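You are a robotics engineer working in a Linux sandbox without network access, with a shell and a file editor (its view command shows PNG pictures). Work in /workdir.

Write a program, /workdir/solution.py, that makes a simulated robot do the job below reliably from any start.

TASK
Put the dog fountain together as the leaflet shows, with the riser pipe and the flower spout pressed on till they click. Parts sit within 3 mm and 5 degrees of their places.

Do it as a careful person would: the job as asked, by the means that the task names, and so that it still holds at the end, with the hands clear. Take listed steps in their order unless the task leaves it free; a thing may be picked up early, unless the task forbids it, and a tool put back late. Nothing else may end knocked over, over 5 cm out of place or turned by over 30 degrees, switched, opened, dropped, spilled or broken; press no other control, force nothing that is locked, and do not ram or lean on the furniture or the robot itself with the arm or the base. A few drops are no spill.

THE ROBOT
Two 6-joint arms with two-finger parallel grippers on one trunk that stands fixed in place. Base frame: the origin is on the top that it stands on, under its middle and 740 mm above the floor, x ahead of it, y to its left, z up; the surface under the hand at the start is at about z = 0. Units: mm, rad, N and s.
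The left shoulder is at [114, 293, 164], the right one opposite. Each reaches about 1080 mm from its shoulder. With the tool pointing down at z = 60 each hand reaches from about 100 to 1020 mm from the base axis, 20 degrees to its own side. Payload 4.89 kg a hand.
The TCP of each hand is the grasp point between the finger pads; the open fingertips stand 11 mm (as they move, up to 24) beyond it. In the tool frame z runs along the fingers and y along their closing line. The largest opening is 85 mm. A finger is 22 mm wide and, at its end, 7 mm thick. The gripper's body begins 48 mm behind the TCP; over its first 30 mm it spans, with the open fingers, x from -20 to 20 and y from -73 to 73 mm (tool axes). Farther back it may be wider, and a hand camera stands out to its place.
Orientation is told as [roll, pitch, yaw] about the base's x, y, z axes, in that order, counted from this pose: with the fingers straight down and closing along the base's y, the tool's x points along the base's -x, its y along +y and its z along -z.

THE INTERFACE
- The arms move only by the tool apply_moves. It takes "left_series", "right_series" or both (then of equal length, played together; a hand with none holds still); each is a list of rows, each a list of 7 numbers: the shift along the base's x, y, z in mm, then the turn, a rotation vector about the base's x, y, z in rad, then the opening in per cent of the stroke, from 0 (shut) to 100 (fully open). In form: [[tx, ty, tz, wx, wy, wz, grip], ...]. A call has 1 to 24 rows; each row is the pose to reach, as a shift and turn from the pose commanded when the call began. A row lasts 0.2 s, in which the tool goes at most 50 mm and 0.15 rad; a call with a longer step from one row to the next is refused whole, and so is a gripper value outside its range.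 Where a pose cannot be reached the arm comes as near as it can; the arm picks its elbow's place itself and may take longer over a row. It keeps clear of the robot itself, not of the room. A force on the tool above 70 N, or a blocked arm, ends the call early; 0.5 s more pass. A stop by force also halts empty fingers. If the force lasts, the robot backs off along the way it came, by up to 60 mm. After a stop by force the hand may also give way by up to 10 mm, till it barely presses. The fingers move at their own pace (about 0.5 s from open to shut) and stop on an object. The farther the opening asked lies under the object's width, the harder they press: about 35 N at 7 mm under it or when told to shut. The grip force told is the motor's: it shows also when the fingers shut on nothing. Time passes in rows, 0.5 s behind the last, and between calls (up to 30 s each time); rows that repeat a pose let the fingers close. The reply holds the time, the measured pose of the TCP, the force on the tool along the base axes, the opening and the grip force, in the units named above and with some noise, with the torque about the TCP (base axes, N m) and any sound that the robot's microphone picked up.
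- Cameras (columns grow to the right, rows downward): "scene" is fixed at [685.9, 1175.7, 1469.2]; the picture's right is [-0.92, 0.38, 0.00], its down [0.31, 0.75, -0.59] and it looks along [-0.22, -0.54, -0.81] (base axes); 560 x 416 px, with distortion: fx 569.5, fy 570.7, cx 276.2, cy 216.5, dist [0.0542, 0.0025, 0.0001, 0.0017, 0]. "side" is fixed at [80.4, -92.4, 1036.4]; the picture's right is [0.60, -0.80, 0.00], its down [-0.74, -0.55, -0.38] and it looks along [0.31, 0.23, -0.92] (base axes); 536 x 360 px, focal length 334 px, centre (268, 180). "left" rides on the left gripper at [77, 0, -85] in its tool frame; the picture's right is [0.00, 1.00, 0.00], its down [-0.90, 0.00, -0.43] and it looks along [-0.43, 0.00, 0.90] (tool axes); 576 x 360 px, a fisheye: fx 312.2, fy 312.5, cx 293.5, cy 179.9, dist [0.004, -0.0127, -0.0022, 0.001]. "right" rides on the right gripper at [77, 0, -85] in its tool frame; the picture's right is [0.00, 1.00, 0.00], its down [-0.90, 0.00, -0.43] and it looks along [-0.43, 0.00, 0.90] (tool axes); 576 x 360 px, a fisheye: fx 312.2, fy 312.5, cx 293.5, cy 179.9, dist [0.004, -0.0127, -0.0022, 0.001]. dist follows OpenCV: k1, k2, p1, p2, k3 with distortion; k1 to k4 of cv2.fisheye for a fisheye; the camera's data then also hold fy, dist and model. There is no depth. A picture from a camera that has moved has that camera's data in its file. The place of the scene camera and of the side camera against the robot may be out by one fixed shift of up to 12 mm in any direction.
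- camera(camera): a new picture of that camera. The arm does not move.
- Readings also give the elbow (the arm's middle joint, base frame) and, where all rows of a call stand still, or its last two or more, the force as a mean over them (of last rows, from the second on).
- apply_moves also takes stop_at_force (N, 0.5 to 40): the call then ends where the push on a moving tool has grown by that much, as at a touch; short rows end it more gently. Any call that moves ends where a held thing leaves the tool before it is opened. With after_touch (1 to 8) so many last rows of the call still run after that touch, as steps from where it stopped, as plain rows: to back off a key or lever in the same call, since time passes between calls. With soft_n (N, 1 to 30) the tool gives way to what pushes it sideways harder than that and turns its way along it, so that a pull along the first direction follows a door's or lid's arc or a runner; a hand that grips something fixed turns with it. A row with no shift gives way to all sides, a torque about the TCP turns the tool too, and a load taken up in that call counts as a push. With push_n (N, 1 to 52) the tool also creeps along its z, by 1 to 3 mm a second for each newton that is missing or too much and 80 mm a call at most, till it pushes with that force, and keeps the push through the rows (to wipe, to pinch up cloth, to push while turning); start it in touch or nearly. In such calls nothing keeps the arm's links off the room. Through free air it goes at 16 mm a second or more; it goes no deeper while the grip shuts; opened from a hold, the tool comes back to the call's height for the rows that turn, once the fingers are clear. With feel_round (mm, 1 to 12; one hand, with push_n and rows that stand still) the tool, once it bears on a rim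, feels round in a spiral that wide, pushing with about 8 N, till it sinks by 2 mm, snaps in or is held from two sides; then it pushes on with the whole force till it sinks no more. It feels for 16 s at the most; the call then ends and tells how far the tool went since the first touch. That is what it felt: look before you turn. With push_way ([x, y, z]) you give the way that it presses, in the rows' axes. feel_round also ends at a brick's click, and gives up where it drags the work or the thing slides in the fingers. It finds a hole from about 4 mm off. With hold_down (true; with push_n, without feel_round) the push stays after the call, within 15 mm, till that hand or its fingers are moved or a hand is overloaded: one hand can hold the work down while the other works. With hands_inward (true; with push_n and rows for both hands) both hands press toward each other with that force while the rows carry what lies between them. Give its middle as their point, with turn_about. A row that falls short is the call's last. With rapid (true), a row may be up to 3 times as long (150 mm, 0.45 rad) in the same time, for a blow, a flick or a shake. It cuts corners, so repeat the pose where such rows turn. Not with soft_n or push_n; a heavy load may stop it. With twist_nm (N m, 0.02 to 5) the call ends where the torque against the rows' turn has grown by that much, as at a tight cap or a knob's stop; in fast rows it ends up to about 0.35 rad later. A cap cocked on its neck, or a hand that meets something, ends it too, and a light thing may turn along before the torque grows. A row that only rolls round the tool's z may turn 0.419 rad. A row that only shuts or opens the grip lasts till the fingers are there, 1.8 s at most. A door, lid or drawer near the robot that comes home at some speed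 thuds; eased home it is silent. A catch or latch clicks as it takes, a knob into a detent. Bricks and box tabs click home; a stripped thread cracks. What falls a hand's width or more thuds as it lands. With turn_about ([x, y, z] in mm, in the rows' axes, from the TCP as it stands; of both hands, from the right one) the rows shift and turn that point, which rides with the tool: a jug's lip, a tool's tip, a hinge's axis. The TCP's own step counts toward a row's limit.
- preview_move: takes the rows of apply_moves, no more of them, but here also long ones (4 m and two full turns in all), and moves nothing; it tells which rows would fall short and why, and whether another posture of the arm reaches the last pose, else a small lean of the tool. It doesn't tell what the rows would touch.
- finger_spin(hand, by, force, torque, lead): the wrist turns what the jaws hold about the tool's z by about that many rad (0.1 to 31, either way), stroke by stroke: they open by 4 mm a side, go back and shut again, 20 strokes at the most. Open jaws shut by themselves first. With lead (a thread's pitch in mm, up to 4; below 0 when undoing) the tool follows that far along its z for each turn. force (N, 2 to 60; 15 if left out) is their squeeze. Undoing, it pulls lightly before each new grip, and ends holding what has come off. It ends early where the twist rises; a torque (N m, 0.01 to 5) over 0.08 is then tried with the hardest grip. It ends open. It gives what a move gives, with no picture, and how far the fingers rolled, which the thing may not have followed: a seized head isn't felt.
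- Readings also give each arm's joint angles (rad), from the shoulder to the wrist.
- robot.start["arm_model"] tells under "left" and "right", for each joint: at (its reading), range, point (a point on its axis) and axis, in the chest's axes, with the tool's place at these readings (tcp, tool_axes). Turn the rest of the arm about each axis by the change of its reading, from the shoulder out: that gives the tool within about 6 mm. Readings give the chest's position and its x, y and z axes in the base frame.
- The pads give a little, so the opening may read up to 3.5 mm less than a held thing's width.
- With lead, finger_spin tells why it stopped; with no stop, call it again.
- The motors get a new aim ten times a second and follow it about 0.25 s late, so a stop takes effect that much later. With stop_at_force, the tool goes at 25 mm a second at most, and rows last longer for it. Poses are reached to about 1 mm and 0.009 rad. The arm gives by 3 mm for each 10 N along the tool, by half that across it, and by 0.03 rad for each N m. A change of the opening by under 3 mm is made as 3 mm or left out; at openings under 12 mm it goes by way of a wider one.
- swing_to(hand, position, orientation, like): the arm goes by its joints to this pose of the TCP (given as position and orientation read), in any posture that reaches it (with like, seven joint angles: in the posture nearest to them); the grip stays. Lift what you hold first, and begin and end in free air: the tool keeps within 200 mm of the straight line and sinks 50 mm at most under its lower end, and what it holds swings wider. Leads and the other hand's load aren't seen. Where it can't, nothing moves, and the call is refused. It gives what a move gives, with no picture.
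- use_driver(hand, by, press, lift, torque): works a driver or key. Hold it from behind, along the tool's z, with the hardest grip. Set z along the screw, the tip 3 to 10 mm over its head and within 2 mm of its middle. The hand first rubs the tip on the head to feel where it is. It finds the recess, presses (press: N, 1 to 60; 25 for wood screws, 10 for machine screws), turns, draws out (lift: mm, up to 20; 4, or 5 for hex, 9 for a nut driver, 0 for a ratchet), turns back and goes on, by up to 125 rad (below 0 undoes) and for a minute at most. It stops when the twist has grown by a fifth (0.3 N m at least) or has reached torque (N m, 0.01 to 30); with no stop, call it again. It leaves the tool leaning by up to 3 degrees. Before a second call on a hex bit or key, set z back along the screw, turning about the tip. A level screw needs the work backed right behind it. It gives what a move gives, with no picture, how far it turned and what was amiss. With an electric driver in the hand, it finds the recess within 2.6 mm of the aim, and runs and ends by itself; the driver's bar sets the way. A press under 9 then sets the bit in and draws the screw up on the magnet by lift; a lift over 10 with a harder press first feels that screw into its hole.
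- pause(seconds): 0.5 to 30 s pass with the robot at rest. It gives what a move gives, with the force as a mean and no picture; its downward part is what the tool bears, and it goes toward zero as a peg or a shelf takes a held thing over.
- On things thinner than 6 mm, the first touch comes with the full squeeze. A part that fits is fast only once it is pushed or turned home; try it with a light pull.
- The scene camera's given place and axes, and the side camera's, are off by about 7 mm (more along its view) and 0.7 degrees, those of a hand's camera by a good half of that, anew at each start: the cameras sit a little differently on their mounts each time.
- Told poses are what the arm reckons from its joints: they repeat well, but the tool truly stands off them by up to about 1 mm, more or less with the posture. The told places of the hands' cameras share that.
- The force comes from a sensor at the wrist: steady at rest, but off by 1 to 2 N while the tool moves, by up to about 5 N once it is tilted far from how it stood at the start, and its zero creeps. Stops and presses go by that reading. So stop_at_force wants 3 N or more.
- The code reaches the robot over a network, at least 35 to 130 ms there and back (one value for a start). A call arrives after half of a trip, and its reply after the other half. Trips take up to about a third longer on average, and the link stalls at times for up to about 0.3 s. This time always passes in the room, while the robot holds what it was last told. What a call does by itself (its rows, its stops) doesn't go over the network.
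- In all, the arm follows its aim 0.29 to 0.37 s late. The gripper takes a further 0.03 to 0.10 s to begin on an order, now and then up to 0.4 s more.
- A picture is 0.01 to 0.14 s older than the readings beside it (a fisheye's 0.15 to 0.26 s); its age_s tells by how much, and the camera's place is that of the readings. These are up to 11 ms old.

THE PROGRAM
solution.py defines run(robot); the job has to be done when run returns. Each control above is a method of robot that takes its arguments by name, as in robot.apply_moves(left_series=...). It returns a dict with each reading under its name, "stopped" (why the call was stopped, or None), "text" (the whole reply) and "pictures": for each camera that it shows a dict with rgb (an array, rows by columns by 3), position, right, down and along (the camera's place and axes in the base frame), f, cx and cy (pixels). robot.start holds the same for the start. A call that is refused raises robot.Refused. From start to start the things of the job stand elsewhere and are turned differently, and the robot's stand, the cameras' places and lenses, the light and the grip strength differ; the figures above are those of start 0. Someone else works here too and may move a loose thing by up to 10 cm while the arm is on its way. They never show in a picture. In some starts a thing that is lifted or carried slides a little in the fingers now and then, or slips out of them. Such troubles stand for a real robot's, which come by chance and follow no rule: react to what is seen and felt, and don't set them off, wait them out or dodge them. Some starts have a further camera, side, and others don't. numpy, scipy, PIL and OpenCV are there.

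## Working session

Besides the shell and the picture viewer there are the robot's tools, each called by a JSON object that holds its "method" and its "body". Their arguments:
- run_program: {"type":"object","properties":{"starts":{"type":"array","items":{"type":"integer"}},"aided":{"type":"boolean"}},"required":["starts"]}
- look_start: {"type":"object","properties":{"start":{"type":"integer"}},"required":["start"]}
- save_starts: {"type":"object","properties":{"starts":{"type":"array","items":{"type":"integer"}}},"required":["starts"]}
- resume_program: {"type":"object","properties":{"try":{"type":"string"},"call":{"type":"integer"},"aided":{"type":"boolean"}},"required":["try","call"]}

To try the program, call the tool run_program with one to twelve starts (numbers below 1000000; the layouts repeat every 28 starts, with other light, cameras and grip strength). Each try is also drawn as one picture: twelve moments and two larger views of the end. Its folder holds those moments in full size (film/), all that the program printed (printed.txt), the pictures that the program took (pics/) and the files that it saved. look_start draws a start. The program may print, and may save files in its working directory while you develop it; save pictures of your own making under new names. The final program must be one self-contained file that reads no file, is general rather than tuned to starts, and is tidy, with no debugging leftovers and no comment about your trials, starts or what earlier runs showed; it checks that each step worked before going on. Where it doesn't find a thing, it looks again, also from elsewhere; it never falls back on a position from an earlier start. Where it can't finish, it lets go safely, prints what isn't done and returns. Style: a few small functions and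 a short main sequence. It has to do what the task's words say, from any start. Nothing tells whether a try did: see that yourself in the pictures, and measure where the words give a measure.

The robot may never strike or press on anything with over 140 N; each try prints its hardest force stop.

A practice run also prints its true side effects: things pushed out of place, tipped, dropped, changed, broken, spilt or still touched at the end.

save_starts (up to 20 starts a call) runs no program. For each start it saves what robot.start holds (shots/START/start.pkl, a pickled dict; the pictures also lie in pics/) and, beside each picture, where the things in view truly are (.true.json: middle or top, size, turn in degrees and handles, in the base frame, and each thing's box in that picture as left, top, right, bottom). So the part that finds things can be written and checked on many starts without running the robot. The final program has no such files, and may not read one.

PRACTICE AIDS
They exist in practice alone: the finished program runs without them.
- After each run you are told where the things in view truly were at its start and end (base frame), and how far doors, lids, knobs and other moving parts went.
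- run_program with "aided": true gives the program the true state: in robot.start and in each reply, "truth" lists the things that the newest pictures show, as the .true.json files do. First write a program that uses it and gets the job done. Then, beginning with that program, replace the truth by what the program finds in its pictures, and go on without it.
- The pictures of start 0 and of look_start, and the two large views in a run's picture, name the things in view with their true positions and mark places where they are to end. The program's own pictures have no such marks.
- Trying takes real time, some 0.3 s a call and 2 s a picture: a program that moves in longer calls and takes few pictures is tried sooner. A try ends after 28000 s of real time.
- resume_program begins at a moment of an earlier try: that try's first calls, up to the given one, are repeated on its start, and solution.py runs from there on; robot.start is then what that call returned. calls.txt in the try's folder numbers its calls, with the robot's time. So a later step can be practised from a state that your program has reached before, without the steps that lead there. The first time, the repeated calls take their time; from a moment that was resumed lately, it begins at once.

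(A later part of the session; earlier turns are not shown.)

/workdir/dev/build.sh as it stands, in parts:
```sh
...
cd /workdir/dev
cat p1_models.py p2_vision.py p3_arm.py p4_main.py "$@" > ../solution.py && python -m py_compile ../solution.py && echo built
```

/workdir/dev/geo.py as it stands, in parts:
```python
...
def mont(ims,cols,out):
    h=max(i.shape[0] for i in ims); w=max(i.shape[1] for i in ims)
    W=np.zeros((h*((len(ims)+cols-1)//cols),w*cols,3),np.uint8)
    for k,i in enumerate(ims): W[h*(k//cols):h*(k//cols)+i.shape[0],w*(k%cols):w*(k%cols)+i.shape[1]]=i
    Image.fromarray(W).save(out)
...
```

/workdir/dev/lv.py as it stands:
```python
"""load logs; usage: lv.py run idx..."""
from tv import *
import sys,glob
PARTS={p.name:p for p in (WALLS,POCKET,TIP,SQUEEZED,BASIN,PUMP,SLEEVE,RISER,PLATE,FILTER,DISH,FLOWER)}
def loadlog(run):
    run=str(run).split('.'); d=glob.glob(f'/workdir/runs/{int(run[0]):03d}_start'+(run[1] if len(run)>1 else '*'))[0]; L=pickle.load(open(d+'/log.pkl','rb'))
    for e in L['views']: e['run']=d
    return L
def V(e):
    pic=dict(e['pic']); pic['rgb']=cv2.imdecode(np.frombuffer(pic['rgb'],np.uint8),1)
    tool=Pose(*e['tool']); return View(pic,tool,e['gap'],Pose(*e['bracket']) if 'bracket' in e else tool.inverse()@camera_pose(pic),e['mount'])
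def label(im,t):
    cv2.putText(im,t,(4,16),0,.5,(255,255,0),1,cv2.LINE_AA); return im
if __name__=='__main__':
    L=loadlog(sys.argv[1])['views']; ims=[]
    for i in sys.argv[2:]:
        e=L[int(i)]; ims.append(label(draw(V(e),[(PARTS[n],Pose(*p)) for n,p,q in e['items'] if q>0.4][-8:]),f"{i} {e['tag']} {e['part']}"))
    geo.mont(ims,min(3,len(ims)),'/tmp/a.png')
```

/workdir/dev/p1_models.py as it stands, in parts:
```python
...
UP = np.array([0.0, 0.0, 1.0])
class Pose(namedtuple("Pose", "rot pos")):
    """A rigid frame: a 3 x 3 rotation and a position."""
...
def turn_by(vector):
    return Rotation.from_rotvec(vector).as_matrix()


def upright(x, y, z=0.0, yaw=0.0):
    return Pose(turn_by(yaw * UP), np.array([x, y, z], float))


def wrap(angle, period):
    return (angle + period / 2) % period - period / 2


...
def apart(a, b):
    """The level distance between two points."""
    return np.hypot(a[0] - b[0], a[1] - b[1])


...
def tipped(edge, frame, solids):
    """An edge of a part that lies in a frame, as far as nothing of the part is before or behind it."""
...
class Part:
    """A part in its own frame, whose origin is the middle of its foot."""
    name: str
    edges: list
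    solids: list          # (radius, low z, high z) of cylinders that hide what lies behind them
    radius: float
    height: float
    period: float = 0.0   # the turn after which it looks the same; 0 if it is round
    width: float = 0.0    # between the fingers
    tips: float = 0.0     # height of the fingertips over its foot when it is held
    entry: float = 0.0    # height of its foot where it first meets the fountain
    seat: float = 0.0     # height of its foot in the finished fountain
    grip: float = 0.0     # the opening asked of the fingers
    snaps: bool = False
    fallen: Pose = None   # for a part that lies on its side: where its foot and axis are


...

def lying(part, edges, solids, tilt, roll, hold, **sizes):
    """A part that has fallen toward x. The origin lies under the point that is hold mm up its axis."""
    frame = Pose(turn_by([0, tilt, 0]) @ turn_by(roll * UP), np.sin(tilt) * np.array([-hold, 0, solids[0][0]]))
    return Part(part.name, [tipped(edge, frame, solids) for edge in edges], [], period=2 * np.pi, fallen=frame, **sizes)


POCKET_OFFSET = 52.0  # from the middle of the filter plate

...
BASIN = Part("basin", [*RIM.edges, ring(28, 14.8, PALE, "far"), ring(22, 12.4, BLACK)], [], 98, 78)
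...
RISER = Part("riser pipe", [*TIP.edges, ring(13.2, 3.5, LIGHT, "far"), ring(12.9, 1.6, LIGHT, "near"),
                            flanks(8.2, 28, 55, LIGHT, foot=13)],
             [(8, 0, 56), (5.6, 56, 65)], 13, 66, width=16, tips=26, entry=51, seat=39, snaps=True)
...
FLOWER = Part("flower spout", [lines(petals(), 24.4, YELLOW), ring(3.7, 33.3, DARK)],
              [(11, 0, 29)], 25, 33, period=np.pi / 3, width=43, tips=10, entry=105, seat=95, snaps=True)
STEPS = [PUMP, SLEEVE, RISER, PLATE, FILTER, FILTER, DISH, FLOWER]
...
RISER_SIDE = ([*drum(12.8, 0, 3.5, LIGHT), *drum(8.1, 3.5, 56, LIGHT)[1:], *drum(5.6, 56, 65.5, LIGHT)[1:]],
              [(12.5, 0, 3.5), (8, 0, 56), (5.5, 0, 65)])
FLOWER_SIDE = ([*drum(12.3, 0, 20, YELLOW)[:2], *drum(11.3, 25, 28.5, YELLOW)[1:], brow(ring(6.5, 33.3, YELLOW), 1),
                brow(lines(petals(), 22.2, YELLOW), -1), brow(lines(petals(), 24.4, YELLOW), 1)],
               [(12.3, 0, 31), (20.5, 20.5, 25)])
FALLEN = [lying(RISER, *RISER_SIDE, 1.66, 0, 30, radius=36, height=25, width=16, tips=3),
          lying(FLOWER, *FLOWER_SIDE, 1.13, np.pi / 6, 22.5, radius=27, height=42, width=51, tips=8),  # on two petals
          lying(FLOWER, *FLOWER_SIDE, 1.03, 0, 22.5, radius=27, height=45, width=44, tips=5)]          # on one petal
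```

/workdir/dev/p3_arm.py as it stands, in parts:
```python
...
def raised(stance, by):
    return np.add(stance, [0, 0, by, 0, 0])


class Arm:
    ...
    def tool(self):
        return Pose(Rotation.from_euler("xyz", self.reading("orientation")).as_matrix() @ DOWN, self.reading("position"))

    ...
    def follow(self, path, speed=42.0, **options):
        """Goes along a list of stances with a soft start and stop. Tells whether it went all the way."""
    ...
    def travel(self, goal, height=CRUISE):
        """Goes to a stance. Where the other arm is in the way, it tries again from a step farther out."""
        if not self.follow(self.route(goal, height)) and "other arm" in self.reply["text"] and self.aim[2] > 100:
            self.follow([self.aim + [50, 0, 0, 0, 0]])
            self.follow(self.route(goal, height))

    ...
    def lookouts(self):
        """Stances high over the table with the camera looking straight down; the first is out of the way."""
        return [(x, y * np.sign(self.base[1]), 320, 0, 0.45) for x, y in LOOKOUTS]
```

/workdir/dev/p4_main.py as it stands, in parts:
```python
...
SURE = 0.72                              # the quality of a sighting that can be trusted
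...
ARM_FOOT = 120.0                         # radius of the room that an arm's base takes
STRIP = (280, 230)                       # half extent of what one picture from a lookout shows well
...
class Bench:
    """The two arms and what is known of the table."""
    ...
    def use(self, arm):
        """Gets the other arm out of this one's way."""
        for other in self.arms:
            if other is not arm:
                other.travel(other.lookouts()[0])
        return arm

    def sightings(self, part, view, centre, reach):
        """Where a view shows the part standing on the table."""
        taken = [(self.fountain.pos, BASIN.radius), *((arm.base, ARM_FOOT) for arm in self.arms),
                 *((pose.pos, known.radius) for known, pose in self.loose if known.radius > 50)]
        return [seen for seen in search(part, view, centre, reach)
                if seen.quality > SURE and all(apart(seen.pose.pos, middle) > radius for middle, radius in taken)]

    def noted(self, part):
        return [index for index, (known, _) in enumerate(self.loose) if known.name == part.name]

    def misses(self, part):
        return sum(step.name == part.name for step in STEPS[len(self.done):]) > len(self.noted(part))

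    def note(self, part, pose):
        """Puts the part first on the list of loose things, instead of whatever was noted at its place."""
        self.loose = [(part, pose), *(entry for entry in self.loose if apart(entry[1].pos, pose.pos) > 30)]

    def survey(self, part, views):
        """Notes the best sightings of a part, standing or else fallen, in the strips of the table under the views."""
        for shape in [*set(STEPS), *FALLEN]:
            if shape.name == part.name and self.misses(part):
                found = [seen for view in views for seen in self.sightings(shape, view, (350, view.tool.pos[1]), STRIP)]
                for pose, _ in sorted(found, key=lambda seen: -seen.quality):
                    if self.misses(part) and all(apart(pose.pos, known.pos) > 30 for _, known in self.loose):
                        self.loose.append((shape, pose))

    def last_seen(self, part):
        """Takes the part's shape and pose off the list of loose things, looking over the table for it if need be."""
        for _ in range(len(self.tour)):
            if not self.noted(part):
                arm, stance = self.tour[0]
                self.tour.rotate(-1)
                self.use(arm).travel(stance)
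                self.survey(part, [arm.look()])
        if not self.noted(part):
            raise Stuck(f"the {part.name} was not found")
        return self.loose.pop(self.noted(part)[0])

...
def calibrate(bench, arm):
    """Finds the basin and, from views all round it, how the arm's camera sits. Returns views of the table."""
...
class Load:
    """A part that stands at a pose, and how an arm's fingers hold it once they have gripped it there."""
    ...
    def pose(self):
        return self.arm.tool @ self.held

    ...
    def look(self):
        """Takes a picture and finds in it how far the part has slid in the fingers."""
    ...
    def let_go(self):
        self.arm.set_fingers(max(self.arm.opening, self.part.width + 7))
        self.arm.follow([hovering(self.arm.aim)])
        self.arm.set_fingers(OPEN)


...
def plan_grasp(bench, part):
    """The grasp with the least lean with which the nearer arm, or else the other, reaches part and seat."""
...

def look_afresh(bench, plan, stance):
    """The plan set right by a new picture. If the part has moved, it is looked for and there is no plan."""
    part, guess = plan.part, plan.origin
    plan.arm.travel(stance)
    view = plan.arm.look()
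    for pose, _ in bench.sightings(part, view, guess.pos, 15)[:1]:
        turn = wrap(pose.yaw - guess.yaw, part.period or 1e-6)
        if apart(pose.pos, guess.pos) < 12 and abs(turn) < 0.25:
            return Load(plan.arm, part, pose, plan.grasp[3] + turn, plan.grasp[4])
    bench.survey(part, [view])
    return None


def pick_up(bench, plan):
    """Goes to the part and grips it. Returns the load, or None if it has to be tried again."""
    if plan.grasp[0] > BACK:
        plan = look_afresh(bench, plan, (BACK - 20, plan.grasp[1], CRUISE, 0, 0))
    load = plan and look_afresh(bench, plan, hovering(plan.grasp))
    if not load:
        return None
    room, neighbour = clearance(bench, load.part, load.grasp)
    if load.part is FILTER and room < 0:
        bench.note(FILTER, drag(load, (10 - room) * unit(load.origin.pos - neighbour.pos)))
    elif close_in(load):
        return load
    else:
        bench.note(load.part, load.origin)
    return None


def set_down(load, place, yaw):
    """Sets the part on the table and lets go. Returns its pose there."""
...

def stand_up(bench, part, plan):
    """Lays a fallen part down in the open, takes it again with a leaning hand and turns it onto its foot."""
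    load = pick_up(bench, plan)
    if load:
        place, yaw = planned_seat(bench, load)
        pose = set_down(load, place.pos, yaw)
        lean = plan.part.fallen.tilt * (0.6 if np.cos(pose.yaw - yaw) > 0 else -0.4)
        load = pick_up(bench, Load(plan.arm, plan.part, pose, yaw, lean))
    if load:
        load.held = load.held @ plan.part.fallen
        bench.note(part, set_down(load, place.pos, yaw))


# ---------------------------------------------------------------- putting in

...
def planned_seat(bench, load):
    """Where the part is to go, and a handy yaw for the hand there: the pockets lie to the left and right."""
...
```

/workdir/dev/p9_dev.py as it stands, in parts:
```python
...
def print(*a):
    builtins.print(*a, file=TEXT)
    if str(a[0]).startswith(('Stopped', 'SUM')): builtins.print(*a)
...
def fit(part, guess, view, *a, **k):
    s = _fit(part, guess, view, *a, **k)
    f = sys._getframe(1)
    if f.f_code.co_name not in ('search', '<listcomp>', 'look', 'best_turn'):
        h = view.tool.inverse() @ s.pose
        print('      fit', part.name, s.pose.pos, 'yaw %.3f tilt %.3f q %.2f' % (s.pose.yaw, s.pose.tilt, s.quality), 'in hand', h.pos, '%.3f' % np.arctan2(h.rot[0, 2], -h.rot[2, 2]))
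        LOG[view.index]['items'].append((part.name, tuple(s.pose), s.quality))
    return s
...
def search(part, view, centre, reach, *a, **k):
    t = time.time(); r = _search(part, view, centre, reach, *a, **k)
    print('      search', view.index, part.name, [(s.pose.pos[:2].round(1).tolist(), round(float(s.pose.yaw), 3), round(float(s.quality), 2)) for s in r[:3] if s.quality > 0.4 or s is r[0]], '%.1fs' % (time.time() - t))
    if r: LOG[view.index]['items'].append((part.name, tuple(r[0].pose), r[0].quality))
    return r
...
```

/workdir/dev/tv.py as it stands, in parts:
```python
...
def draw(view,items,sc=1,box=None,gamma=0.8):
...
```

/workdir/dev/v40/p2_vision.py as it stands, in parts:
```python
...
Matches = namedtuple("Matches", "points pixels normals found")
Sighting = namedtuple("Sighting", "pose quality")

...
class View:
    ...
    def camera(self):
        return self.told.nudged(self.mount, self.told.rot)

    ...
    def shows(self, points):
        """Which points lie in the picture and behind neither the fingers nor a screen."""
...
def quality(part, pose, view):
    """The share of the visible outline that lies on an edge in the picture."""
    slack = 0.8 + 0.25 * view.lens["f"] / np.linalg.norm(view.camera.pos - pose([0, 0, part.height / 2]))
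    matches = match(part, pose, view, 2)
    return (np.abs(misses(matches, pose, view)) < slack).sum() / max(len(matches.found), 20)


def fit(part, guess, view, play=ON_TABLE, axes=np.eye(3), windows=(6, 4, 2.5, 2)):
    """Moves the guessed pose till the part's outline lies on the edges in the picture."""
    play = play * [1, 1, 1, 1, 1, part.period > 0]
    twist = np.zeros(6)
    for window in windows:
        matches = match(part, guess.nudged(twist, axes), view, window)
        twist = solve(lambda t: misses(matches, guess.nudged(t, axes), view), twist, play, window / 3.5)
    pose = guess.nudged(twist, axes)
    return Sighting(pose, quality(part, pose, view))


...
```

```bash
cd /workdir/dev; awk '/=====/{n++} n==2' ../runs/042_start56/log.txt | grep "move" | head -3 | cut -c1-220; awk '/=====/{n++} n==1' ../runs/042_start56/log.txt | tail -14 | cut -c1-200; python - <<'E'
p='p1_models.py'; s=open(p).read()
a=s.index('def lying('); b=s.index('POCKET_OFFSET = 52.0')
s=s[:a]+'''def lying(part, edges, solids, tilt, roll, hold, level, period=2 * np.pi, **sizes):
    """A part that has fallen toward x. It is gripped hold mm up its axis, at a point level mm over the origin."""
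    def frame(angle):
        return Pose(turn_by([0, angle, 0]), level * UP) @ upright(0, 0, -hold, roll)
    edges = [tipped(edge, frame(tilt), solids) for edge in edges]
    return Part(part.name, edges, [], period=period, fallen=frame(min(tilt, MOST_TURN)), **sizes)


MOST_TURN = 1.66      # how far the hand can turn a part over in one grip
'''+s[b:]
s=s.replace("# for a part that lies on its side: where its foot and axis are","# for a part that has fallen over: the frame that the hand is to turn upright")
i=s.index('FALLEN = [')
s=s[:i]+'''FALLEN = [  # the flower rests on two petals or on one, with its stem or with its dome, or on its head
    lying(RISER, *RISER_SIDE, 1.66, 0, 30, 10, radius=36, height=25, width=16, tips=3),
    lying(FLOWER, *FLOWER_SIDE, 1.13, np.pi / 6, 22.5, 20.6, radius=27, height=42, width=51, tips=8),
    lying(FLOWER, *FLOWER_SIDE, 1.03, 0, 22.5, 22.1, radius=27, height=45, width=44, tips=5),
    lying(FLOWER, *FLOWER_SIDE, np.pi, 0, 22.5, 10.8, np.pi / 3, radius=27, height=33, width=44, tips=3),
    lying(FLOWER, *FLOWER_SIDE, 2.76, np.pi / 6, 22.5, 11.4, radius=27, height=37, width=51, tips=3),
    lying(FLOWER, *FLOWER_SIDE, 2.76, 0, 22.5, 11.4, radius=27, height=37, width=44, tips=3)]
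'''
open(p,'w').write(s)
E
cat > t27.py <<'E'
from lv import *
from multiprocessing import Pool
def cases():
    out=[]
    for r in ('41.59','42.57','42.60','42.63','42.56'):
        L=loadlog(r)['views']; seen=[]
        for i,e in enumerate(L):
            for t in e['truth']:
                if t['tilt']>30 and t['name']=='flower spout':
                    v=V(e); c=np.array(t['centre']); d=np.linalg.norm(v.camera.pos-c)
                    if d<420 and v.shows(c[None])[0] and all(np.linalg.norm(v.camera.pos-p)>20 for p in seen):
                        seen.append(v.camera.pos); out.append((r,i,e,t))
    return out
def one(c):
    r,i,e,t=c; v=V(e)
    return [(search(shape,v,np.array(t['centre'][:2])+[3,-2],15) or [Sighting(upright(0,0),0)])[0] for shape in [FLOWER,*FALLEN[1:]]]
if __name__=='__main__':
    C=cases(); R=Pool().map(one,C); ims=[]
    for (r,i,e,t),out in zip(C,R):
        v=V(e); d=np.linalg.norm(v.camera.pos-t['centre']); k=int(np.argmax([o.quality for o in out]))
        print(r,i,t['tilt'],'d%.0f'%d,[round(float(o.quality),2) for o in out],(out[k].pose.pos-t['centre'])[:2].round(1),round(out[k].pose.yaw,2))
        im=draw(v,[([FLOWER,*FALLEN[1:]][k],out[k].pose)],4,(np.array(t['centre']),40*312/d)); ims.append(label(cv2.resize(im,(200,200)),f"{r} {i} {t['tilt']} {k}"))
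    geo.mont(ims[:28],7,'/tmp/a.png')
E
time python t27.py
```

```text
 [131] move t=244.3 {'stop_at_force': 6.0} at [ 478.8  -250.3    41.2     0.61    0.01] gap 57.4 F [ 0.3 -0.3  0.5] ['stopped in row 12 (right hand): touch']
 [142] move t=258.7 {'stop_at_force': 6.0} at [ 477.9  -250.4    40.5     0.61    0.  ] gap 57.4 F [0.5 0.3 0.5] ['stopped in row 13 (right hand): touch']
 [153] move t=272.9 {'stop_at_force': 6.0} at [ 477.7  -250.7    39.9     0.61    0.01] gap 57.4 F [ 0.6 -0.2 -0.4] ['stopped in row 13 (right hand): touch']
SUM riser pipe dropped [([446.0, -262.0, 9.0], -166.0, 95)]
 [112] look 35 look_afresh right t=188.1 at [ 424.9 -206.7  115.4   -0.     0. ] gap 85.1 [([446.0, -262.0, 9.0], -166.0, 95, [-10.0, 29.0])]
      search 35 riser pipe [([424.6, -232.8], -0.0, 0.27)] 0.1s
      search 35 riser pipe [([418.1, -93.2], -0.0, 0.39)] 1.5s
      search 35 riser pipe [([445.6, -259.4], -1.542, 0.98), ([465.2, -20.9], 1.763, 0.41)] 59.2s
   ## pick_up failed
SUM   no load
 [116] look 36 look_afresh right t=222.3 at [ 445.7  -259.6   101.7    -1.54    0.  ] gap 85.1 [([446.0, -262.0, 9.0], -166.0, 95, [-10.0, 29.0])]
      search 36 riser pipe [([444.9, -258.8], -1.541, 0.88)] 1.3s
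 [118] move t=227.2 {'stop_at_force': 6.0} at [ 445.1  -258.7    52.5    -1.54    0.  ] gap 30.0 F [ 0.4  0.  -0.1] ['stopped in row 8 (right hand): touch']
   ## pick_up failed
   ## stand_up
 [123] look 37 _run right t=233.1 at [ 444.3  -258.7   165.2    -1.54    0.  ] gap 85.1 [([446.0, -262.0, 9.0], -166.0, 95, [-10.0, 29.0])]
SUM   after stand_up right [([446.0, -262.0, 9.0], -166.0, 95)]
41.59 43 180 d210 [0.44, 0.35, 0.31, 1.0, 0.94, 1.0] [-0.6 -0.1] -0.07
41.59 44 180 d212 [0.33, 0.4, 0.4, 1.0, 0.7, 0.88] [-0.4  0.2] -0.07
41.59 45 180 d198 [0.29, 0.32, 0.67, 1.0, 0.69, 0.67] [-0.4  0.2] -0.07
42.57 51 180 d380 [0.74, 0.44, 0.75, 0.98, 0.78, 0.7] [ 0.4 -0.4] 0.83
42.57 52 180 d265 [0.44, 0.46, 0.37, 0.94, 0.57, 0.71] [ 0.3 -0.6] 0.82
42.57 54 180 d300 [0.5, 0.49, 0.53, 1.0, 0.62, 0.52] [-0.5 -0.7] 0.83
42.57 74 180 d296 [0.41, 0.53, 0.52, 1.0, 0.68, 0.7] [ 1.1 -0.5] 0.84
42.57 77 180 d183 [0.34, 0.39, 0.45, 0.96, 0.38, 0.48] [-0.1  0.1] 0.83
42.57 78 180 d273 [0.5, 0.54, 0.49, 0.98, 0.61, 0.67] [-0.6 -0.2] 0.83
42.60 33 180 d383 [0.68, 0.51, 0.72, 1.0, 0.75, 0.75] [ 0.3 -0.9] 0.33
42.60 34 180 d318 [0.47, 0.69, 0.57, 1.0, 0.61, 0.83] [-0.1 -0.9] 0.32
42.60 37 180 d305 [0.5, 0.59, 0.43, 1.0, 0.55, 0.51] [0.2 0.2] 0.34
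42.60 69 180 d349 [0.5, 0.66, 0.68, 1.0, 0.64, 0.61] [ 1.7 -1.1] 0.34
42.60 75 180 d414 [0.52, 0.5, 0.8, 1.0, 0.8, 0.73] [ 0.8 -0.6] 0.32
42.60 82 180 d234 [0.34, 0.44, 0.39, 1.0, 0.55, 0.61] [-1.2 -0.2] 0.32
42.60 85 180 d175 [0.41, 0.5, 0.55, 0.9, 0.5, 0.55] [ 0.7 -0.3] 0.31
42.60 86 180 d303 [0.51, 0.66, 0.67, 1.0, 0.64, 0.69] [-0.7  0. ] 0.32
42.63 35 158 d377 [0.38, 0.47, 0.8, 0.5, 0.8, 0.96] [ 0.5 -3.3] -2.01
42.63 43 158 d293 [0.35, 0.54, 0.41, 0.41, 0.9, 1.0] [-0.4 -2.8] -2.01
42.63 65 158 d278 [0.38, 0.39, 0.49, 0.44, 0.78, 1.0] [-0.1 -3.7] -2.01
42.63 67 158 d375 [0.46, 0.72, 0.53, 0.67, 0.75, 0.67] [ 0.8 -3.2] -0.35
42.63 69 158 d308 [0.41, 0.7, 0.52, 0.59, 0.88, 0.97] [-0.3 -3.5] -2.0
42.63 72 158 d369 [0.47, 0.67, 0.55, 0.75, 0.86, 1.0] [ 0.2 -3.5] -2.01
42.63 74 158 d286 [0.39, 0.65, 0.5, 0.4, 0.64, 1.0] [ 0.3 -4.1] -2.03
42.63 76 158 d168 [0.43, 0.62, 0.47, 0.48, 0.45, 0.95] [-0.4 -1.8] -2.0
42.63 78 158 d254 [0.31, 0.44, 0.38, 0.39, 0.76, 0.96] [-0.2 -2.5] -2.0
42.56 53 59 d351 [0.31, 0.53, 0.94, 0.36, 0.44, 0.47] [-5.7  0.6] 2.96
42.56 54 59 d176 [0.33, 0.67, 0.78, 0.4, 0.49, 0.48] [-6.   0.6] 2.98
42.56 55 59 d111 [0.32, 0.49, 0.75, 0.38, 0.38, 0.46] [-6.   0.7] 3.0
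42.56 56 59 d259 [0.34, 0.53, 0.8, 0.34, 0.35, 0.33] [-6.1  0.2] 2.98
42.56 57 59 d207 [0.38, 0.48, 0.67, 0.35, 0.33, 0.41] [-5.7  0.8] 2.96
42.56 58 59 d258 [0.46, 0.39, 0.89, 0.79, 0.58, 0.53] [-6.   1.3] 3.04
42.56 59 59 d262 [0.51, 0.59, 0.76, 0.4, 0.47, 0.67] [-5.8  0.6] 3.02
42.56 61 59 d187 [0.38, 0.36, 0.73, 0.66, 0.44, 0.47] [-5.9  0.3] 3.02
42.56 62 59 d125 [0.38, 0.33, 0.61, 0.37, 0.42, 0.38] [-6.8  1.5] 3.12
42.56 63 59 d173 [0.3, 0.4, 0.75, 0.4, 0.37, 0.38] [0.4 6.3] 1.58
42.56 64 59 d131 [0.39, 0.41, 0.58, 0.39, 0.36, 0.37] [1.2 6.7] 1.65
real	1m37.175s
user	2m58.274s
sys	0m0.331s
```

View /tmp/a.png

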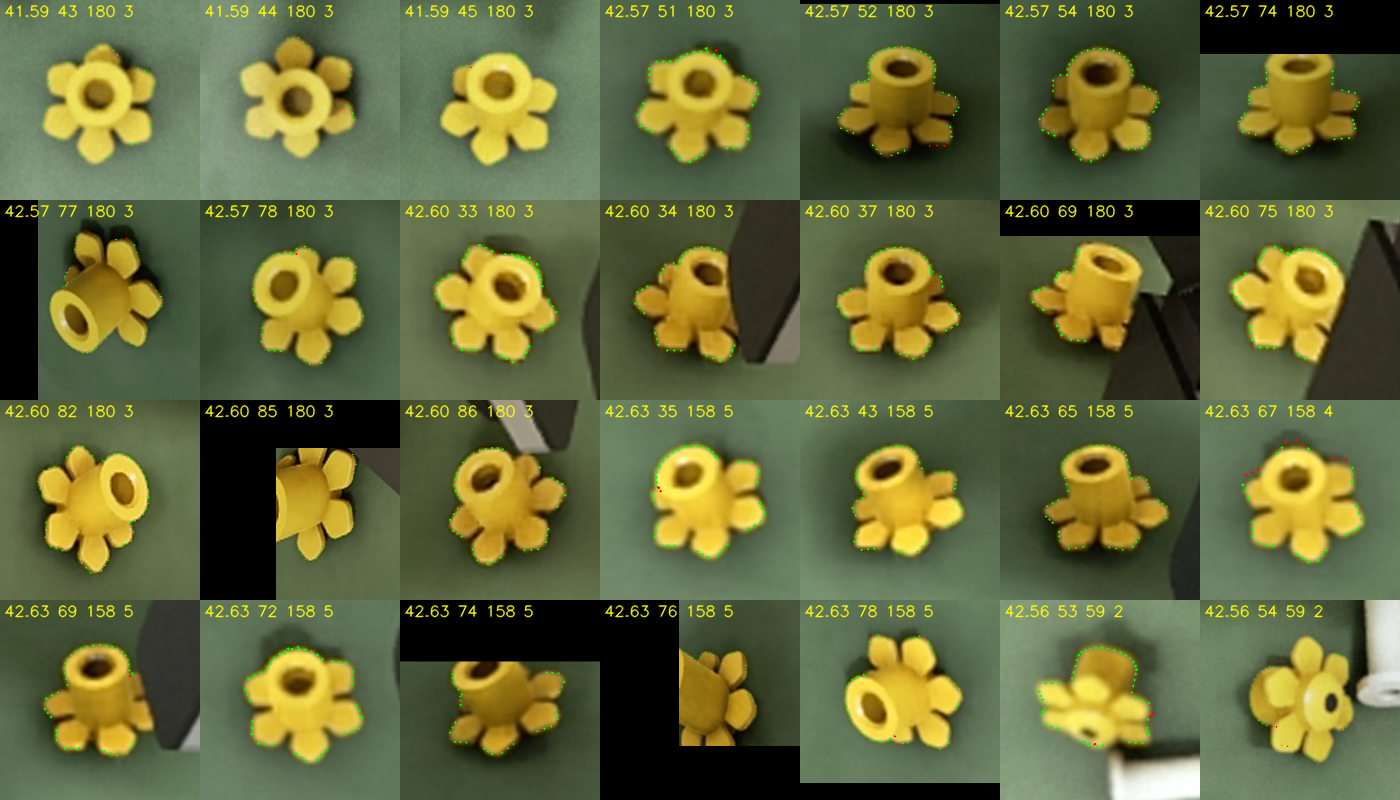

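```bash
cd /workdir/dev; cat > t28.py <<'E'
from lv import *
from multiprocessing import Pool
C=[]
for r,idx in (('41.58',(43,44,45)),('42.56',(54,55,57,61,62)),('42.56',(63,64))):
    L=loadlog(r)['views']; G=[]
    for i in idx:
        e=L[i]; t=[t for t in e['truth'] if 'flower s' in t['name']][0]; v=V(e)
        G.append((v,search(FALLEN[2],v,t['centre'],5)[0].pose))
    C.append(G)
def score(p):
    M=lying(FLOWER,*FLOWER_SIDE,p[0],p[1],22.5,p[2],radius=27,height=45)
    return [np.mean([fit(M,pose,v,windows=(4,3,2)).quality for v,pose in G]) for G in C]
if __name__=='__main__':
    P=list(product((1.03,),np.radians([-14,-9,-5,0,5,9,14]),(21,22.1,23)))
    for p,s in zip(P,Pool().map(score,P)): print(round(np.degrees(p[1])),p[2],np.round(s,2))
E
time python t28.py; nproc
```

```text
-14 21 [0.9  0.29 0.26]
-14 22.1 [0.86 0.35 0.24]
-14 23 [0.84 0.29 0.22]
-9 21 [0.97 0.38 0.39]
-9 22.1 [0.96 0.49 0.53]
-9 23 [0.94 0.45 0.5 ]
-5 21 [0.95 0.57 0.61]
-5 22.1 [0.92 0.55 0.56]
-5 23 [0.9  0.49 0.49]
0 21 [0.86 0.69 0.72]
0 22.1 [0.82 0.66 0.65]
0 23 [0.79 0.6  0.6 ]
5 21 [0.81 0.8  0.96]
5 22.1 [0.79 0.8  0.72]
5 23 [0.77 0.71 0.58]
9 21 [0.75 0.83 0.72]
9 22.1 [0.73 0.72 0.6 ]
9 23 [0.7  0.69 0.57]
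14 21 [0.71 0.46 0.21]
14 22.1 [0.71 0.49 0.28]
14 23 [0.66 0.46 0.19]
2
real	0m7.960s
user	0m8.847s
sys	0m0.099s
```

```bash
cd /workdir/dev; python - <<'E'
p='p1_models.py'; s=open(p).read()
a=s.index('def lying('); b=s.index('POCKET_OFFSET = 52.0')
s=s[:a]+'''def lying(part, edges, solids, hold, tilt, roll, level, width):
    """A part that has fallen toward x. It is gripped hold mm up its axis, at a point level mm over the origin."""
    def frame(angle):
        return Pose(turn_by([0, angle, 0]), level * UP) @ upright(0, 0, -hold, roll)
    return Part(part.name, [tipped(edge, frame(tilt), solids) for edge in edges], [],
                radius=max(part.radius, part.height - hold), height=level + part.radius,
                period=part.period if tilt == np.pi else 2 * np.pi, width=width, tips=max(3, level - 14),
                fallen=frame(min(tilt, MOST_TURN)))


MOST_TURN = 1.66      # how far the hand can turn a part over in one grip
'''+s[b:]
i=s.index('FALLEN = [')
s=s[:i]+'''FLOWER_RESTS = [  # tilt, roll, level, width
    (1.13, np.pi / 6, 20.6, 51), (1.03, 0.11, 21, 44), (1.03, -0.11, 21, 44),  # on its stem and two petals or one
    (np.pi, 0, 10.8, 44), (2.76, np.pi / 6, 11.4, 51), (2.76, 0, 11.4, 44)]    # on its dome, alone or with petals
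FALLEN = {RISER.name: [lying(RISER, *RISER_SIDE, 30, 1.66, 0, 10, 16)],
          FLOWER.name: [lying(FLOWER, *FLOWER_SIDE, 22.5, *rest) for rest in FLOWER_RESTS]}
'''
open(p,'w').write(s)

p='p2_vision.py'; s=open(p).read()
s=s.replace('"Sighting", "pose quality"','"Sighting", "part pose quality"').replace("return Sighting(pose, quality(","return Sighting(part, pose, quality(")
open(p,'w').write(s)

p='p4_main.py'; s=open(p).read()
a=s.index('    def sightings(self'); b=s.index('    def noted(self')
s=s[:a]+'''    def sightings(self, shapes, view, centre, reach):
        """Where a view shows a part on the table in one of its shapes, best first."""
        taken = [(self.fountain.pos, BASIN.radius), *((arm.base, ARM_FOOT) for arm in self.arms),
                 *((pose.pos, known.radius) for known, pose in self.loose if known.radius > 50)]
        found = [seen for shape in shapes for seen in search(shape, view, centre, reach)
                 if seen.quality > SURE and all(apart(seen.pose.pos, middle) > radius for middle, radius in taken)]
        return sorted(found, key=lambda seen: -seen.quality)

'''+s[b:]
a=s.index('    def survey(self'); b=s.index('    def last_seen')
s=s[:a]+'''    def survey(self, part, views):
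        """Notes the best sightings of a part, standing or else fallen, in the strips of the table under the views."""
        for shapes in ([part], FALLEN.get(part.name, [])):
            found = [seen for view in views if self.misses(part)
                     for seen in self.sightings(shapes, view, (350, view.tool.pos[1]), STRIP)]
            for shape, pose, _ in sorted(found, key=lambda seen: -seen.quality):
                if self.misses(part) and all(apart(pose.pos, known.pos) > 30 for _, known in self.loose):
                    self.loose.append((shape, pose))

'''+s[b:]
a=s.index('def look_afresh'); b=s.index('def pick_up')
s=s[:a]+'''def look_afresh(bench, plan, stance):
    """The plan set right by a new picture. If the part has moved, that is noted and there is no plan."""
    part, guess = plan.part, plan.origin
    plan.arm.travel(stance)
    view = plan.arm.look()
    near = bench.sightings(FALLEN[part.name] if part.fallen else [part], view, guess.pos, 15)
    for shape, pose, _ in (near or bench.sightings([part], view, guess.pos, 120))[:1]:
        turn = wrap(pose.yaw - guess.yaw, part.period or 1e-6)
        if shape is part and apart(pose.pos, guess.pos) < 12 and abs(turn) < 0.25:
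            return Load(plan.arm, part, upright(*pose.pos, guess.yaw + turn), plan.grasp[3] + turn, plan.grasp[4])
        bench.note(shape, pose)
    return None


'''+s[b:]
a=s.index('def stand_up'); b=s.index('# ---------------------------------------------------------------- putting in')
s=s[:a]+'''def stand_up(bench, part, plan):
    """Lays a fallen part down in the open, takes it again with a leaning hand and turns it toward its foot."""
    shape, load = plan.part, pick_up(bench, plan)
    if load:
        place, yaw = planned_seat(bench, load)
        heading = wrap(set_down(load, place.pos, yaw).yaw - yaw, shape.period)
        lean = shape.fallen.tilt * (0.6 if np.cos(heading) > 0 else -0.4)
        load = pick_up(bench, Load(plan.arm, shape, upright(*place.pos, yaw + heading), yaw, lean))
    if load:
        load.held = load.held @ shape.fallen
        bench.note(part, set_down(load, place.pos, yaw))


'''+s[b:]
open(p,'w').write(s)
E
grep -n "for pose, _\|, _ in" p4_main.py p2_vision.py; cat > x1.py <<'E'

def full(name):
    return [(t['centre'], t['yaw'], t['tilt']) for t in TRUTH[0] if name in t['name']]

def _run(robot):
    """Lays the flower down in various attitudes, then has the program stand it up."""
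    bench = Bench(robot)
    for arm in bench.arms:
        arm.travel(arm.lookouts()[0], 340)
    views = [view for arm in reversed(bench.arms) for view in calibrate(bench, arm)]
    for part in sorted(set(STEPS), key=lambda part: -part.radius):
        bench.survey(part, views)
    rng = np.random.default_rng(int(abs(bench.fountain.pos[0]) * 100))
    part = FLOWER; CUR[0] = part.name; print('=====', part.name); drops = 0
    for n in range(16):
        try:
            plan = plan_grasp(bench, part)
        except Stuck:
            print('SUM lost'); break
        if plan and plan.part.fallen:
            stand_up(bench, part, plan); plan.arm.travel(np.r_[plan.arm.aim[:2], 165, plan.arm.aim[3], 0]); plan.arm.look()
            print('SUM   after stand_up', FALLEN[part.name].index(plan.part), plan.arm.side, full(part.name))
            continue
        if drops == 3: break
        load = plan and pick_up(bench, plan)
        if not load:
            print('SUM   no', 'load' if plan else 'plan'); continue
        arm = load.arm; drops += 1
        arm.follow([raised(arm.aim, 60)])
        arm.travel(np.r_[400, -250, arm.aim[2], rng.uniform(-1.9, 1.9), rng.choice([-0.3, 0.3])], 100)
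        arm.follow([raised(arm.aim, -25)])
        load.let_go()
        arm.follow([np.r_[arm.aim[:2], 260, 0, 0.45]])
        arm.look()
        print('SUM dropped', full(part.name))
        bench.note(part, upright(*load.pose.pos[:2]))
    bench.use(None)
E
./build.sh p9_dev.py x1.py
```

```text
p4_main.py:57:            for shape, pose, _ in sorted(found, key=lambda seen: -seen.quality):
p4_main.py:267:    for shape, pose, _ in (near or bench.sightings([part], view, guess.pos, 120))[:1]:
built
```

{"method": "run_program", "body": {"starts": [57,60,63,64], "aided": true}}

```text
start 57: the program ran to its end; ended at 967 s after 268 calls; force stops 0; side effects: none; picture: runs/043_start57/film.png
truly, at the start (base frame, mm): fountain basin middle [254.0, 143.0, 39.0], turned -99.0 degrees; cordless pump middle [267.0, 536.0, 21.0], turned -119.0 degrees; foam sleeve middle [427.0, 553.0, 11.0], turned -55.0 degrees; filter plate middle [274.0, 384.0, 11.0], turned -78.0 degrees; carbon filter middle [452.0, 315.0, 9.0], turned -1.0 degrees; carbon filter middle [430.0, -42.0, 9.0], turned -14.0 degrees; drinking dish middle [266.0, -98.0, 11.0], turned -90.0 degrees; riser pipe middle [327.0, -280.0, 33.0], turned 151.0 degrees; flower spout middle [399.0, -278.0, 17.0], turned 152.0 degrees; leaflet middle [626.0, 215.0, 133.0], turned -95.0 degrees
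truly, at the end (base frame, mm): fountain basin middle [254.0, 143.0, 39.0], turned -99.0 degrees; cordless pump middle [267.0, 536.0, 21.0], turned -119.0 degrees; foam sleeve middle [427.0, 553.0, 11.0], turned -55.0 degrees; filter plate middle [274.0, 384.0, 11.0], turned -78.0 degrees; carbon filter middle [452.0, 315.0, 9.0], turned -1.0 degrees; carbon filter middle [430.0, -42.0, 9.0], turned -14.0 degrees; drinking dish middle [266.0, -98.0, 11.0], turned -90.0 degrees; riser pipe middle [327.0, -280.0, 33.0], turned 151.0 degrees; flower spout middle [331.0, -200.0, 17.0], turned -60.0 degrees; clay flowerpot middle [675.0, -410.0, 44.0], turned 180.0 degrees; leaflet middle [626.0, 215.0, 133.0], turned -95.0 degrees
SUM dropped [([380.0, -159.0, 17.0], 113.0, 180)]
SUM   no load
SUM   no load
SUM   no load
SUM   after stand_up 3 right [([420.0, -149.0, 18.0], -5.0, 59)]
SUM   no load
SUM   after stand_up 1 right [([421.0, -168.0, 17.0], -37.0, 0)]
SUM dropped [([467.0, -342.0, 17.0], 134.0, 180)]
SUM   no load
SUM   no load
SUM   after stand_up 3 right [([419.0, -153.0, 18.0], -17.0, 59)]
SUM   no load
SUM   after stand_up 1 right [([420.0, -171.0, 17.0], 149.0, 0)]
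SUM dropped [([331.0, -200.0, 17.0], -60.0, 171)]

start 60: the program ran to its end; ended at 847 s after 227 calls; force stops 0; side effects: none; picture: runs/043_start60/film.png
truly, at the start (base frame, mm): fountain basin middle [284.0, 143.0, 39.0], turned -95.0 degrees; cordless pump middle [154.0, 560.0, 21.0], turned -112.0 degrees; foam sleeve middle [362.0, 561.0, 11.0], turned -80.0 degrees; filter plate middle [295.0, 385.0, 11.0], turned -70.0 degrees; carbon filter middle [452.0, 325.0, 9.0], turned 10.0 degrees; carbon filter middle [446.0, 83.0, 9.0], turned -18.0 degrees; drinking dish middle [273.0, -92.0, 11.0], turned -89.0 degrees; riser pipe middle [275.0, -251.0, 33.0], turned 149.0 degrees; flower spout middle [440.0, -269.0, 17.0], turned -169.0 degrees; leaflet middle [618.0, 110.0, 133.0], turned -83.0 degrees; clay flowerpot middle [665.0, 730.0, 44.0], turned 180.0 degrees
truly, at the end (base frame, mm): fountain basin middle [284.0, 143.0, 39.0], turned -95.0 degrees; cordless pump middle [154.0, 560.0, 21.0], turned -112.0 degrees; foam sleeve middle [362.0, 561.0, 11.0], turned -80.0 degrees; filter plate middle [295.0, 385.0, 11.0], turned -70.0 degrees; carbon filter middle [452.0, 325.0, 9.0], turned 10.0 degrees; carbon filter middle [446.0, 83.0, 9.0], turned -18.0 degrees; drinking dish middle [273.0, -92.0, 11.0], turned -89.0 degrees; riser pipe middle [275.0, -251.0, 33.0], turned 149.0 degrees; flower spout middle [484.0, -198.0, 17.0], turned 29.0 degrees; clay flowerpot middle [675.0, -410.0, 44.0], turned 180.0 degrees
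SUM dropped [([489.0, -161.0, 17.0], 42.0, 180)]
SUM   no load
SUM   no load
SUM   after stand_up 3 right [([422.0, -150.0, 18.0], 11.0, 59)]
SUM   no load
SUM   after stand_up 2 right [([420.0, -170.0, 17.0], -150.0, 0)]
SUM dropped [([484.0, -198.0, 17.0], 29.0, 158)]
SUM   no load
SUM   no load
SUM   no load
SUM   after stand_up 5 right [([484.0, -198.0, 17.0], 29.0, 158)]
SUM   after stand_up 4 right [([484.0, -198.0, 17.0], 29.0, 158)]
SUM   after stand_up 5 right [([484.0, -198.0, 17.0], 29.0, 158)]
SUM   after stand_up 4 right [([484.0, -198.0, 17.0], 29.0, 158)]
SUM   after stand_up 5 right [([484.0, -198.0, 17.0], 29.0, 158)]
SUM   after stand_up 4 right [([484.0, -198.0, 17.0], 29.0, 158)]

start 63: the program ran to its end; ended at 857 s after 280 calls; force stops 0; side effects: none; picture: runs/043_start63/film.png
truly, at the start (base frame, mm): fountain basin middle [259.0, 144.0, 39.0], turned -98.0 degrees; cordless pump middle [222.0, 579.0, 21.0], turned -91.0 degrees; foam sleeve middle [406.0, 571.0, 11.0], turned -77.0 degrees; filter plate middle [293.0, 379.0, 11.0], turned -76.0 degrees; carbon filter middle [454.0, 217.0, 9.0], turned 21.0 degrees; carbon filter middle [451.0, 85.0, 9.0], turned 5.0 degrees; drinking dish middle [274.0, -86.0, 11.0], turned -92.0 degrees; riser pipe middle [201.0, -220.0, 33.0], turned -171.0 degrees; flower spout middle [393.0, -243.0, 17.0], turned -142.0 degrees; leaflet middle [630.0, 179.0, 133.0], turned -86.0 degrees; clay flowerpot middle [665.0, 730.0, 44.0], turned 180.0 degrees; clay flowerpot middle [675.0, -410.0, 44.0], turned 180.0 degrees
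truly, at the end (base frame, mm): fountain basin middle [163.0, 131.0, 39.0], turned -96.0 degrees; cordless pump middle [222.0, 579.0, 21.0], turned -91.0 degrees; foam sleeve middle [406.0, 571.0, 11.0], turned -77.0 degrees; filter plate middle [293.0, 379.0, 11.0], turned -76.0 degrees; carbon filter middle [454.0, 217.0, 9.0], turned 21.0 degrees; carbon filter middle [451.0, 85.0, 9.0], turned 5.0 degrees; drinking dish middle [274.0, -86.0, 11.0], turned -92.0 degrees; riser pipe middle [201.0, -220.0, 33.0], turned -171.0 degrees; flower spout middle [420.0, -310.0, 17.0], turned -121.0 degrees; clay flowerpot middle [675.0, -410.0, 44.0], turned 180.0 degrees; leaflet middle [630.0, 179.0, 133.0], turned -86.0 degrees
SUM dropped [([393.0, -352.0, 17.0], 33.0, 180)]
SUM   no load
SUM   no load
SUM   after stand_up 3 right [([426.0, -295.0, 18.0], 13.0, 66)]
SUM   no load
SUM   after stand_up 0 right [([426.0, -295.0, 18.0], 13.0, 66)]
SUM   after stand_up 2 right [([426.0, -295.0, 18.0], 13.0, 66)]
SUM   after stand_up 0 right [([426.0, -295.0, 18.0], 13.0, 66)]
SUM   after stand_up 2 right [([426.0, -295.0, 18.0], 13.0, 66)]
SUM   after stand_up 0 right [([420.0, -309.0, 17.0], 0.0, 0)]
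SUM dropped [([346.0, -187.0, 17.0], 104.0, 180)]
SUM   no load
SUM   no load
SUM   after stand_up 3 right [([430.0, -298.0, 18.0], -128.0, 65)]
SUM   no load
SUM   after stand_up 0 right [([420.0, -310.0, 17.0], -121.0, 0)]

start 64: the program ran to its end; ended at 763 s after 185 calls; force stops 0; side effects: none; picture: runs/043_start64/film.png
truly, at the start (base frame, mm): fountain basin middle [293.0, 145.0, 39.0], turned -93.0 degrees; cordless pump middle [265.0, 547.0, 21.0], turned -99.0 degrees; foam sleeve middle [398.0, 546.0, 11.0], turned -99.0 degrees; filter plate middle [281.0, 384.0, 11.0], turned -70.0 degrees; carbon filter middle [471.0, 235.0, 9.0], turned 16.0 degrees; carbon filter middle [470.0, 4.0, 9.0], turned 28.0 degrees; drinking dish middle [306.0, -75.0, 11.0], turned -91.0 degrees; riser pipe middle [265.0, -208.0, 33.0], turned -174.0 degrees; flower spout middle [448.0, -254.0, 17.0], turned -162.0 degrees; leaflet middle [641.0, 66.0, 133.0], turned -94.0 degrees; clay flowerpot middle [665.0, 730.0, 44.0], turned 180.0 degrees
truly, at the end (base frame, mm): fountain basin middle [293.0, 145.0, 39.0], turned -93.0 degrees; cordless pump middle [265.0, 547.0, 21.0], turned -99.0 degrees; foam sleeve middle [398.0, 546.0, 11.0], turned -99.0 degrees; filter plate middle [281.0, 384.0, 11.0], turned -70.0 degrees; carbon filter middle [471.0, 235.0, 9.0], turned 16.0 degrees; carbon filter middle [470.0, 4.0, 9.0], turned 28.0 degrees; drinking dish middle [306.0, -75.0, 11.0], turned -91.0 degrees; riser pipe middle [265.0, -208.0, 33.0], turned -174.0 degrees; flower spout middle [368.0, -168.0, 17.0], turned -75.0 degrees; clay flowerpot middle [675.0, -410.0, 44.0], turned 180.0 degrees
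SUM   no load
SUM   no load
SUM dropped [([368.0, -168.0, 17.0], -75.0, 173)]
SUM   no load
SUM   no load
SUM   no load
SUM   after stand_up 3 right [([368.0, -168.0, 17.0], -75.0, 173)]
SUM   after stand_up 3 right [([368.0, -168.0, 17.0], -75.0, 173)]
SUM   after stand_up 3 right [([368.0, -168.0, 17.0], -75.0, 173)]
SUM   no load
SUM   after stand_up 0 right [([368.0, -168.0, 17.0], -75.0, 173)]
SUM   after stand_up 3 right [([368.0, -168.0, 17.0], -75.0, 173)]
SUM   after stand_up 5 right [([368.0, -168.0, 17.0], -75.0, 173)]
SUM   after stand_up 3 right [([368.0, -168.0, 17.0], -75.0, 173)]
SUM   no load
SUM   no load
```

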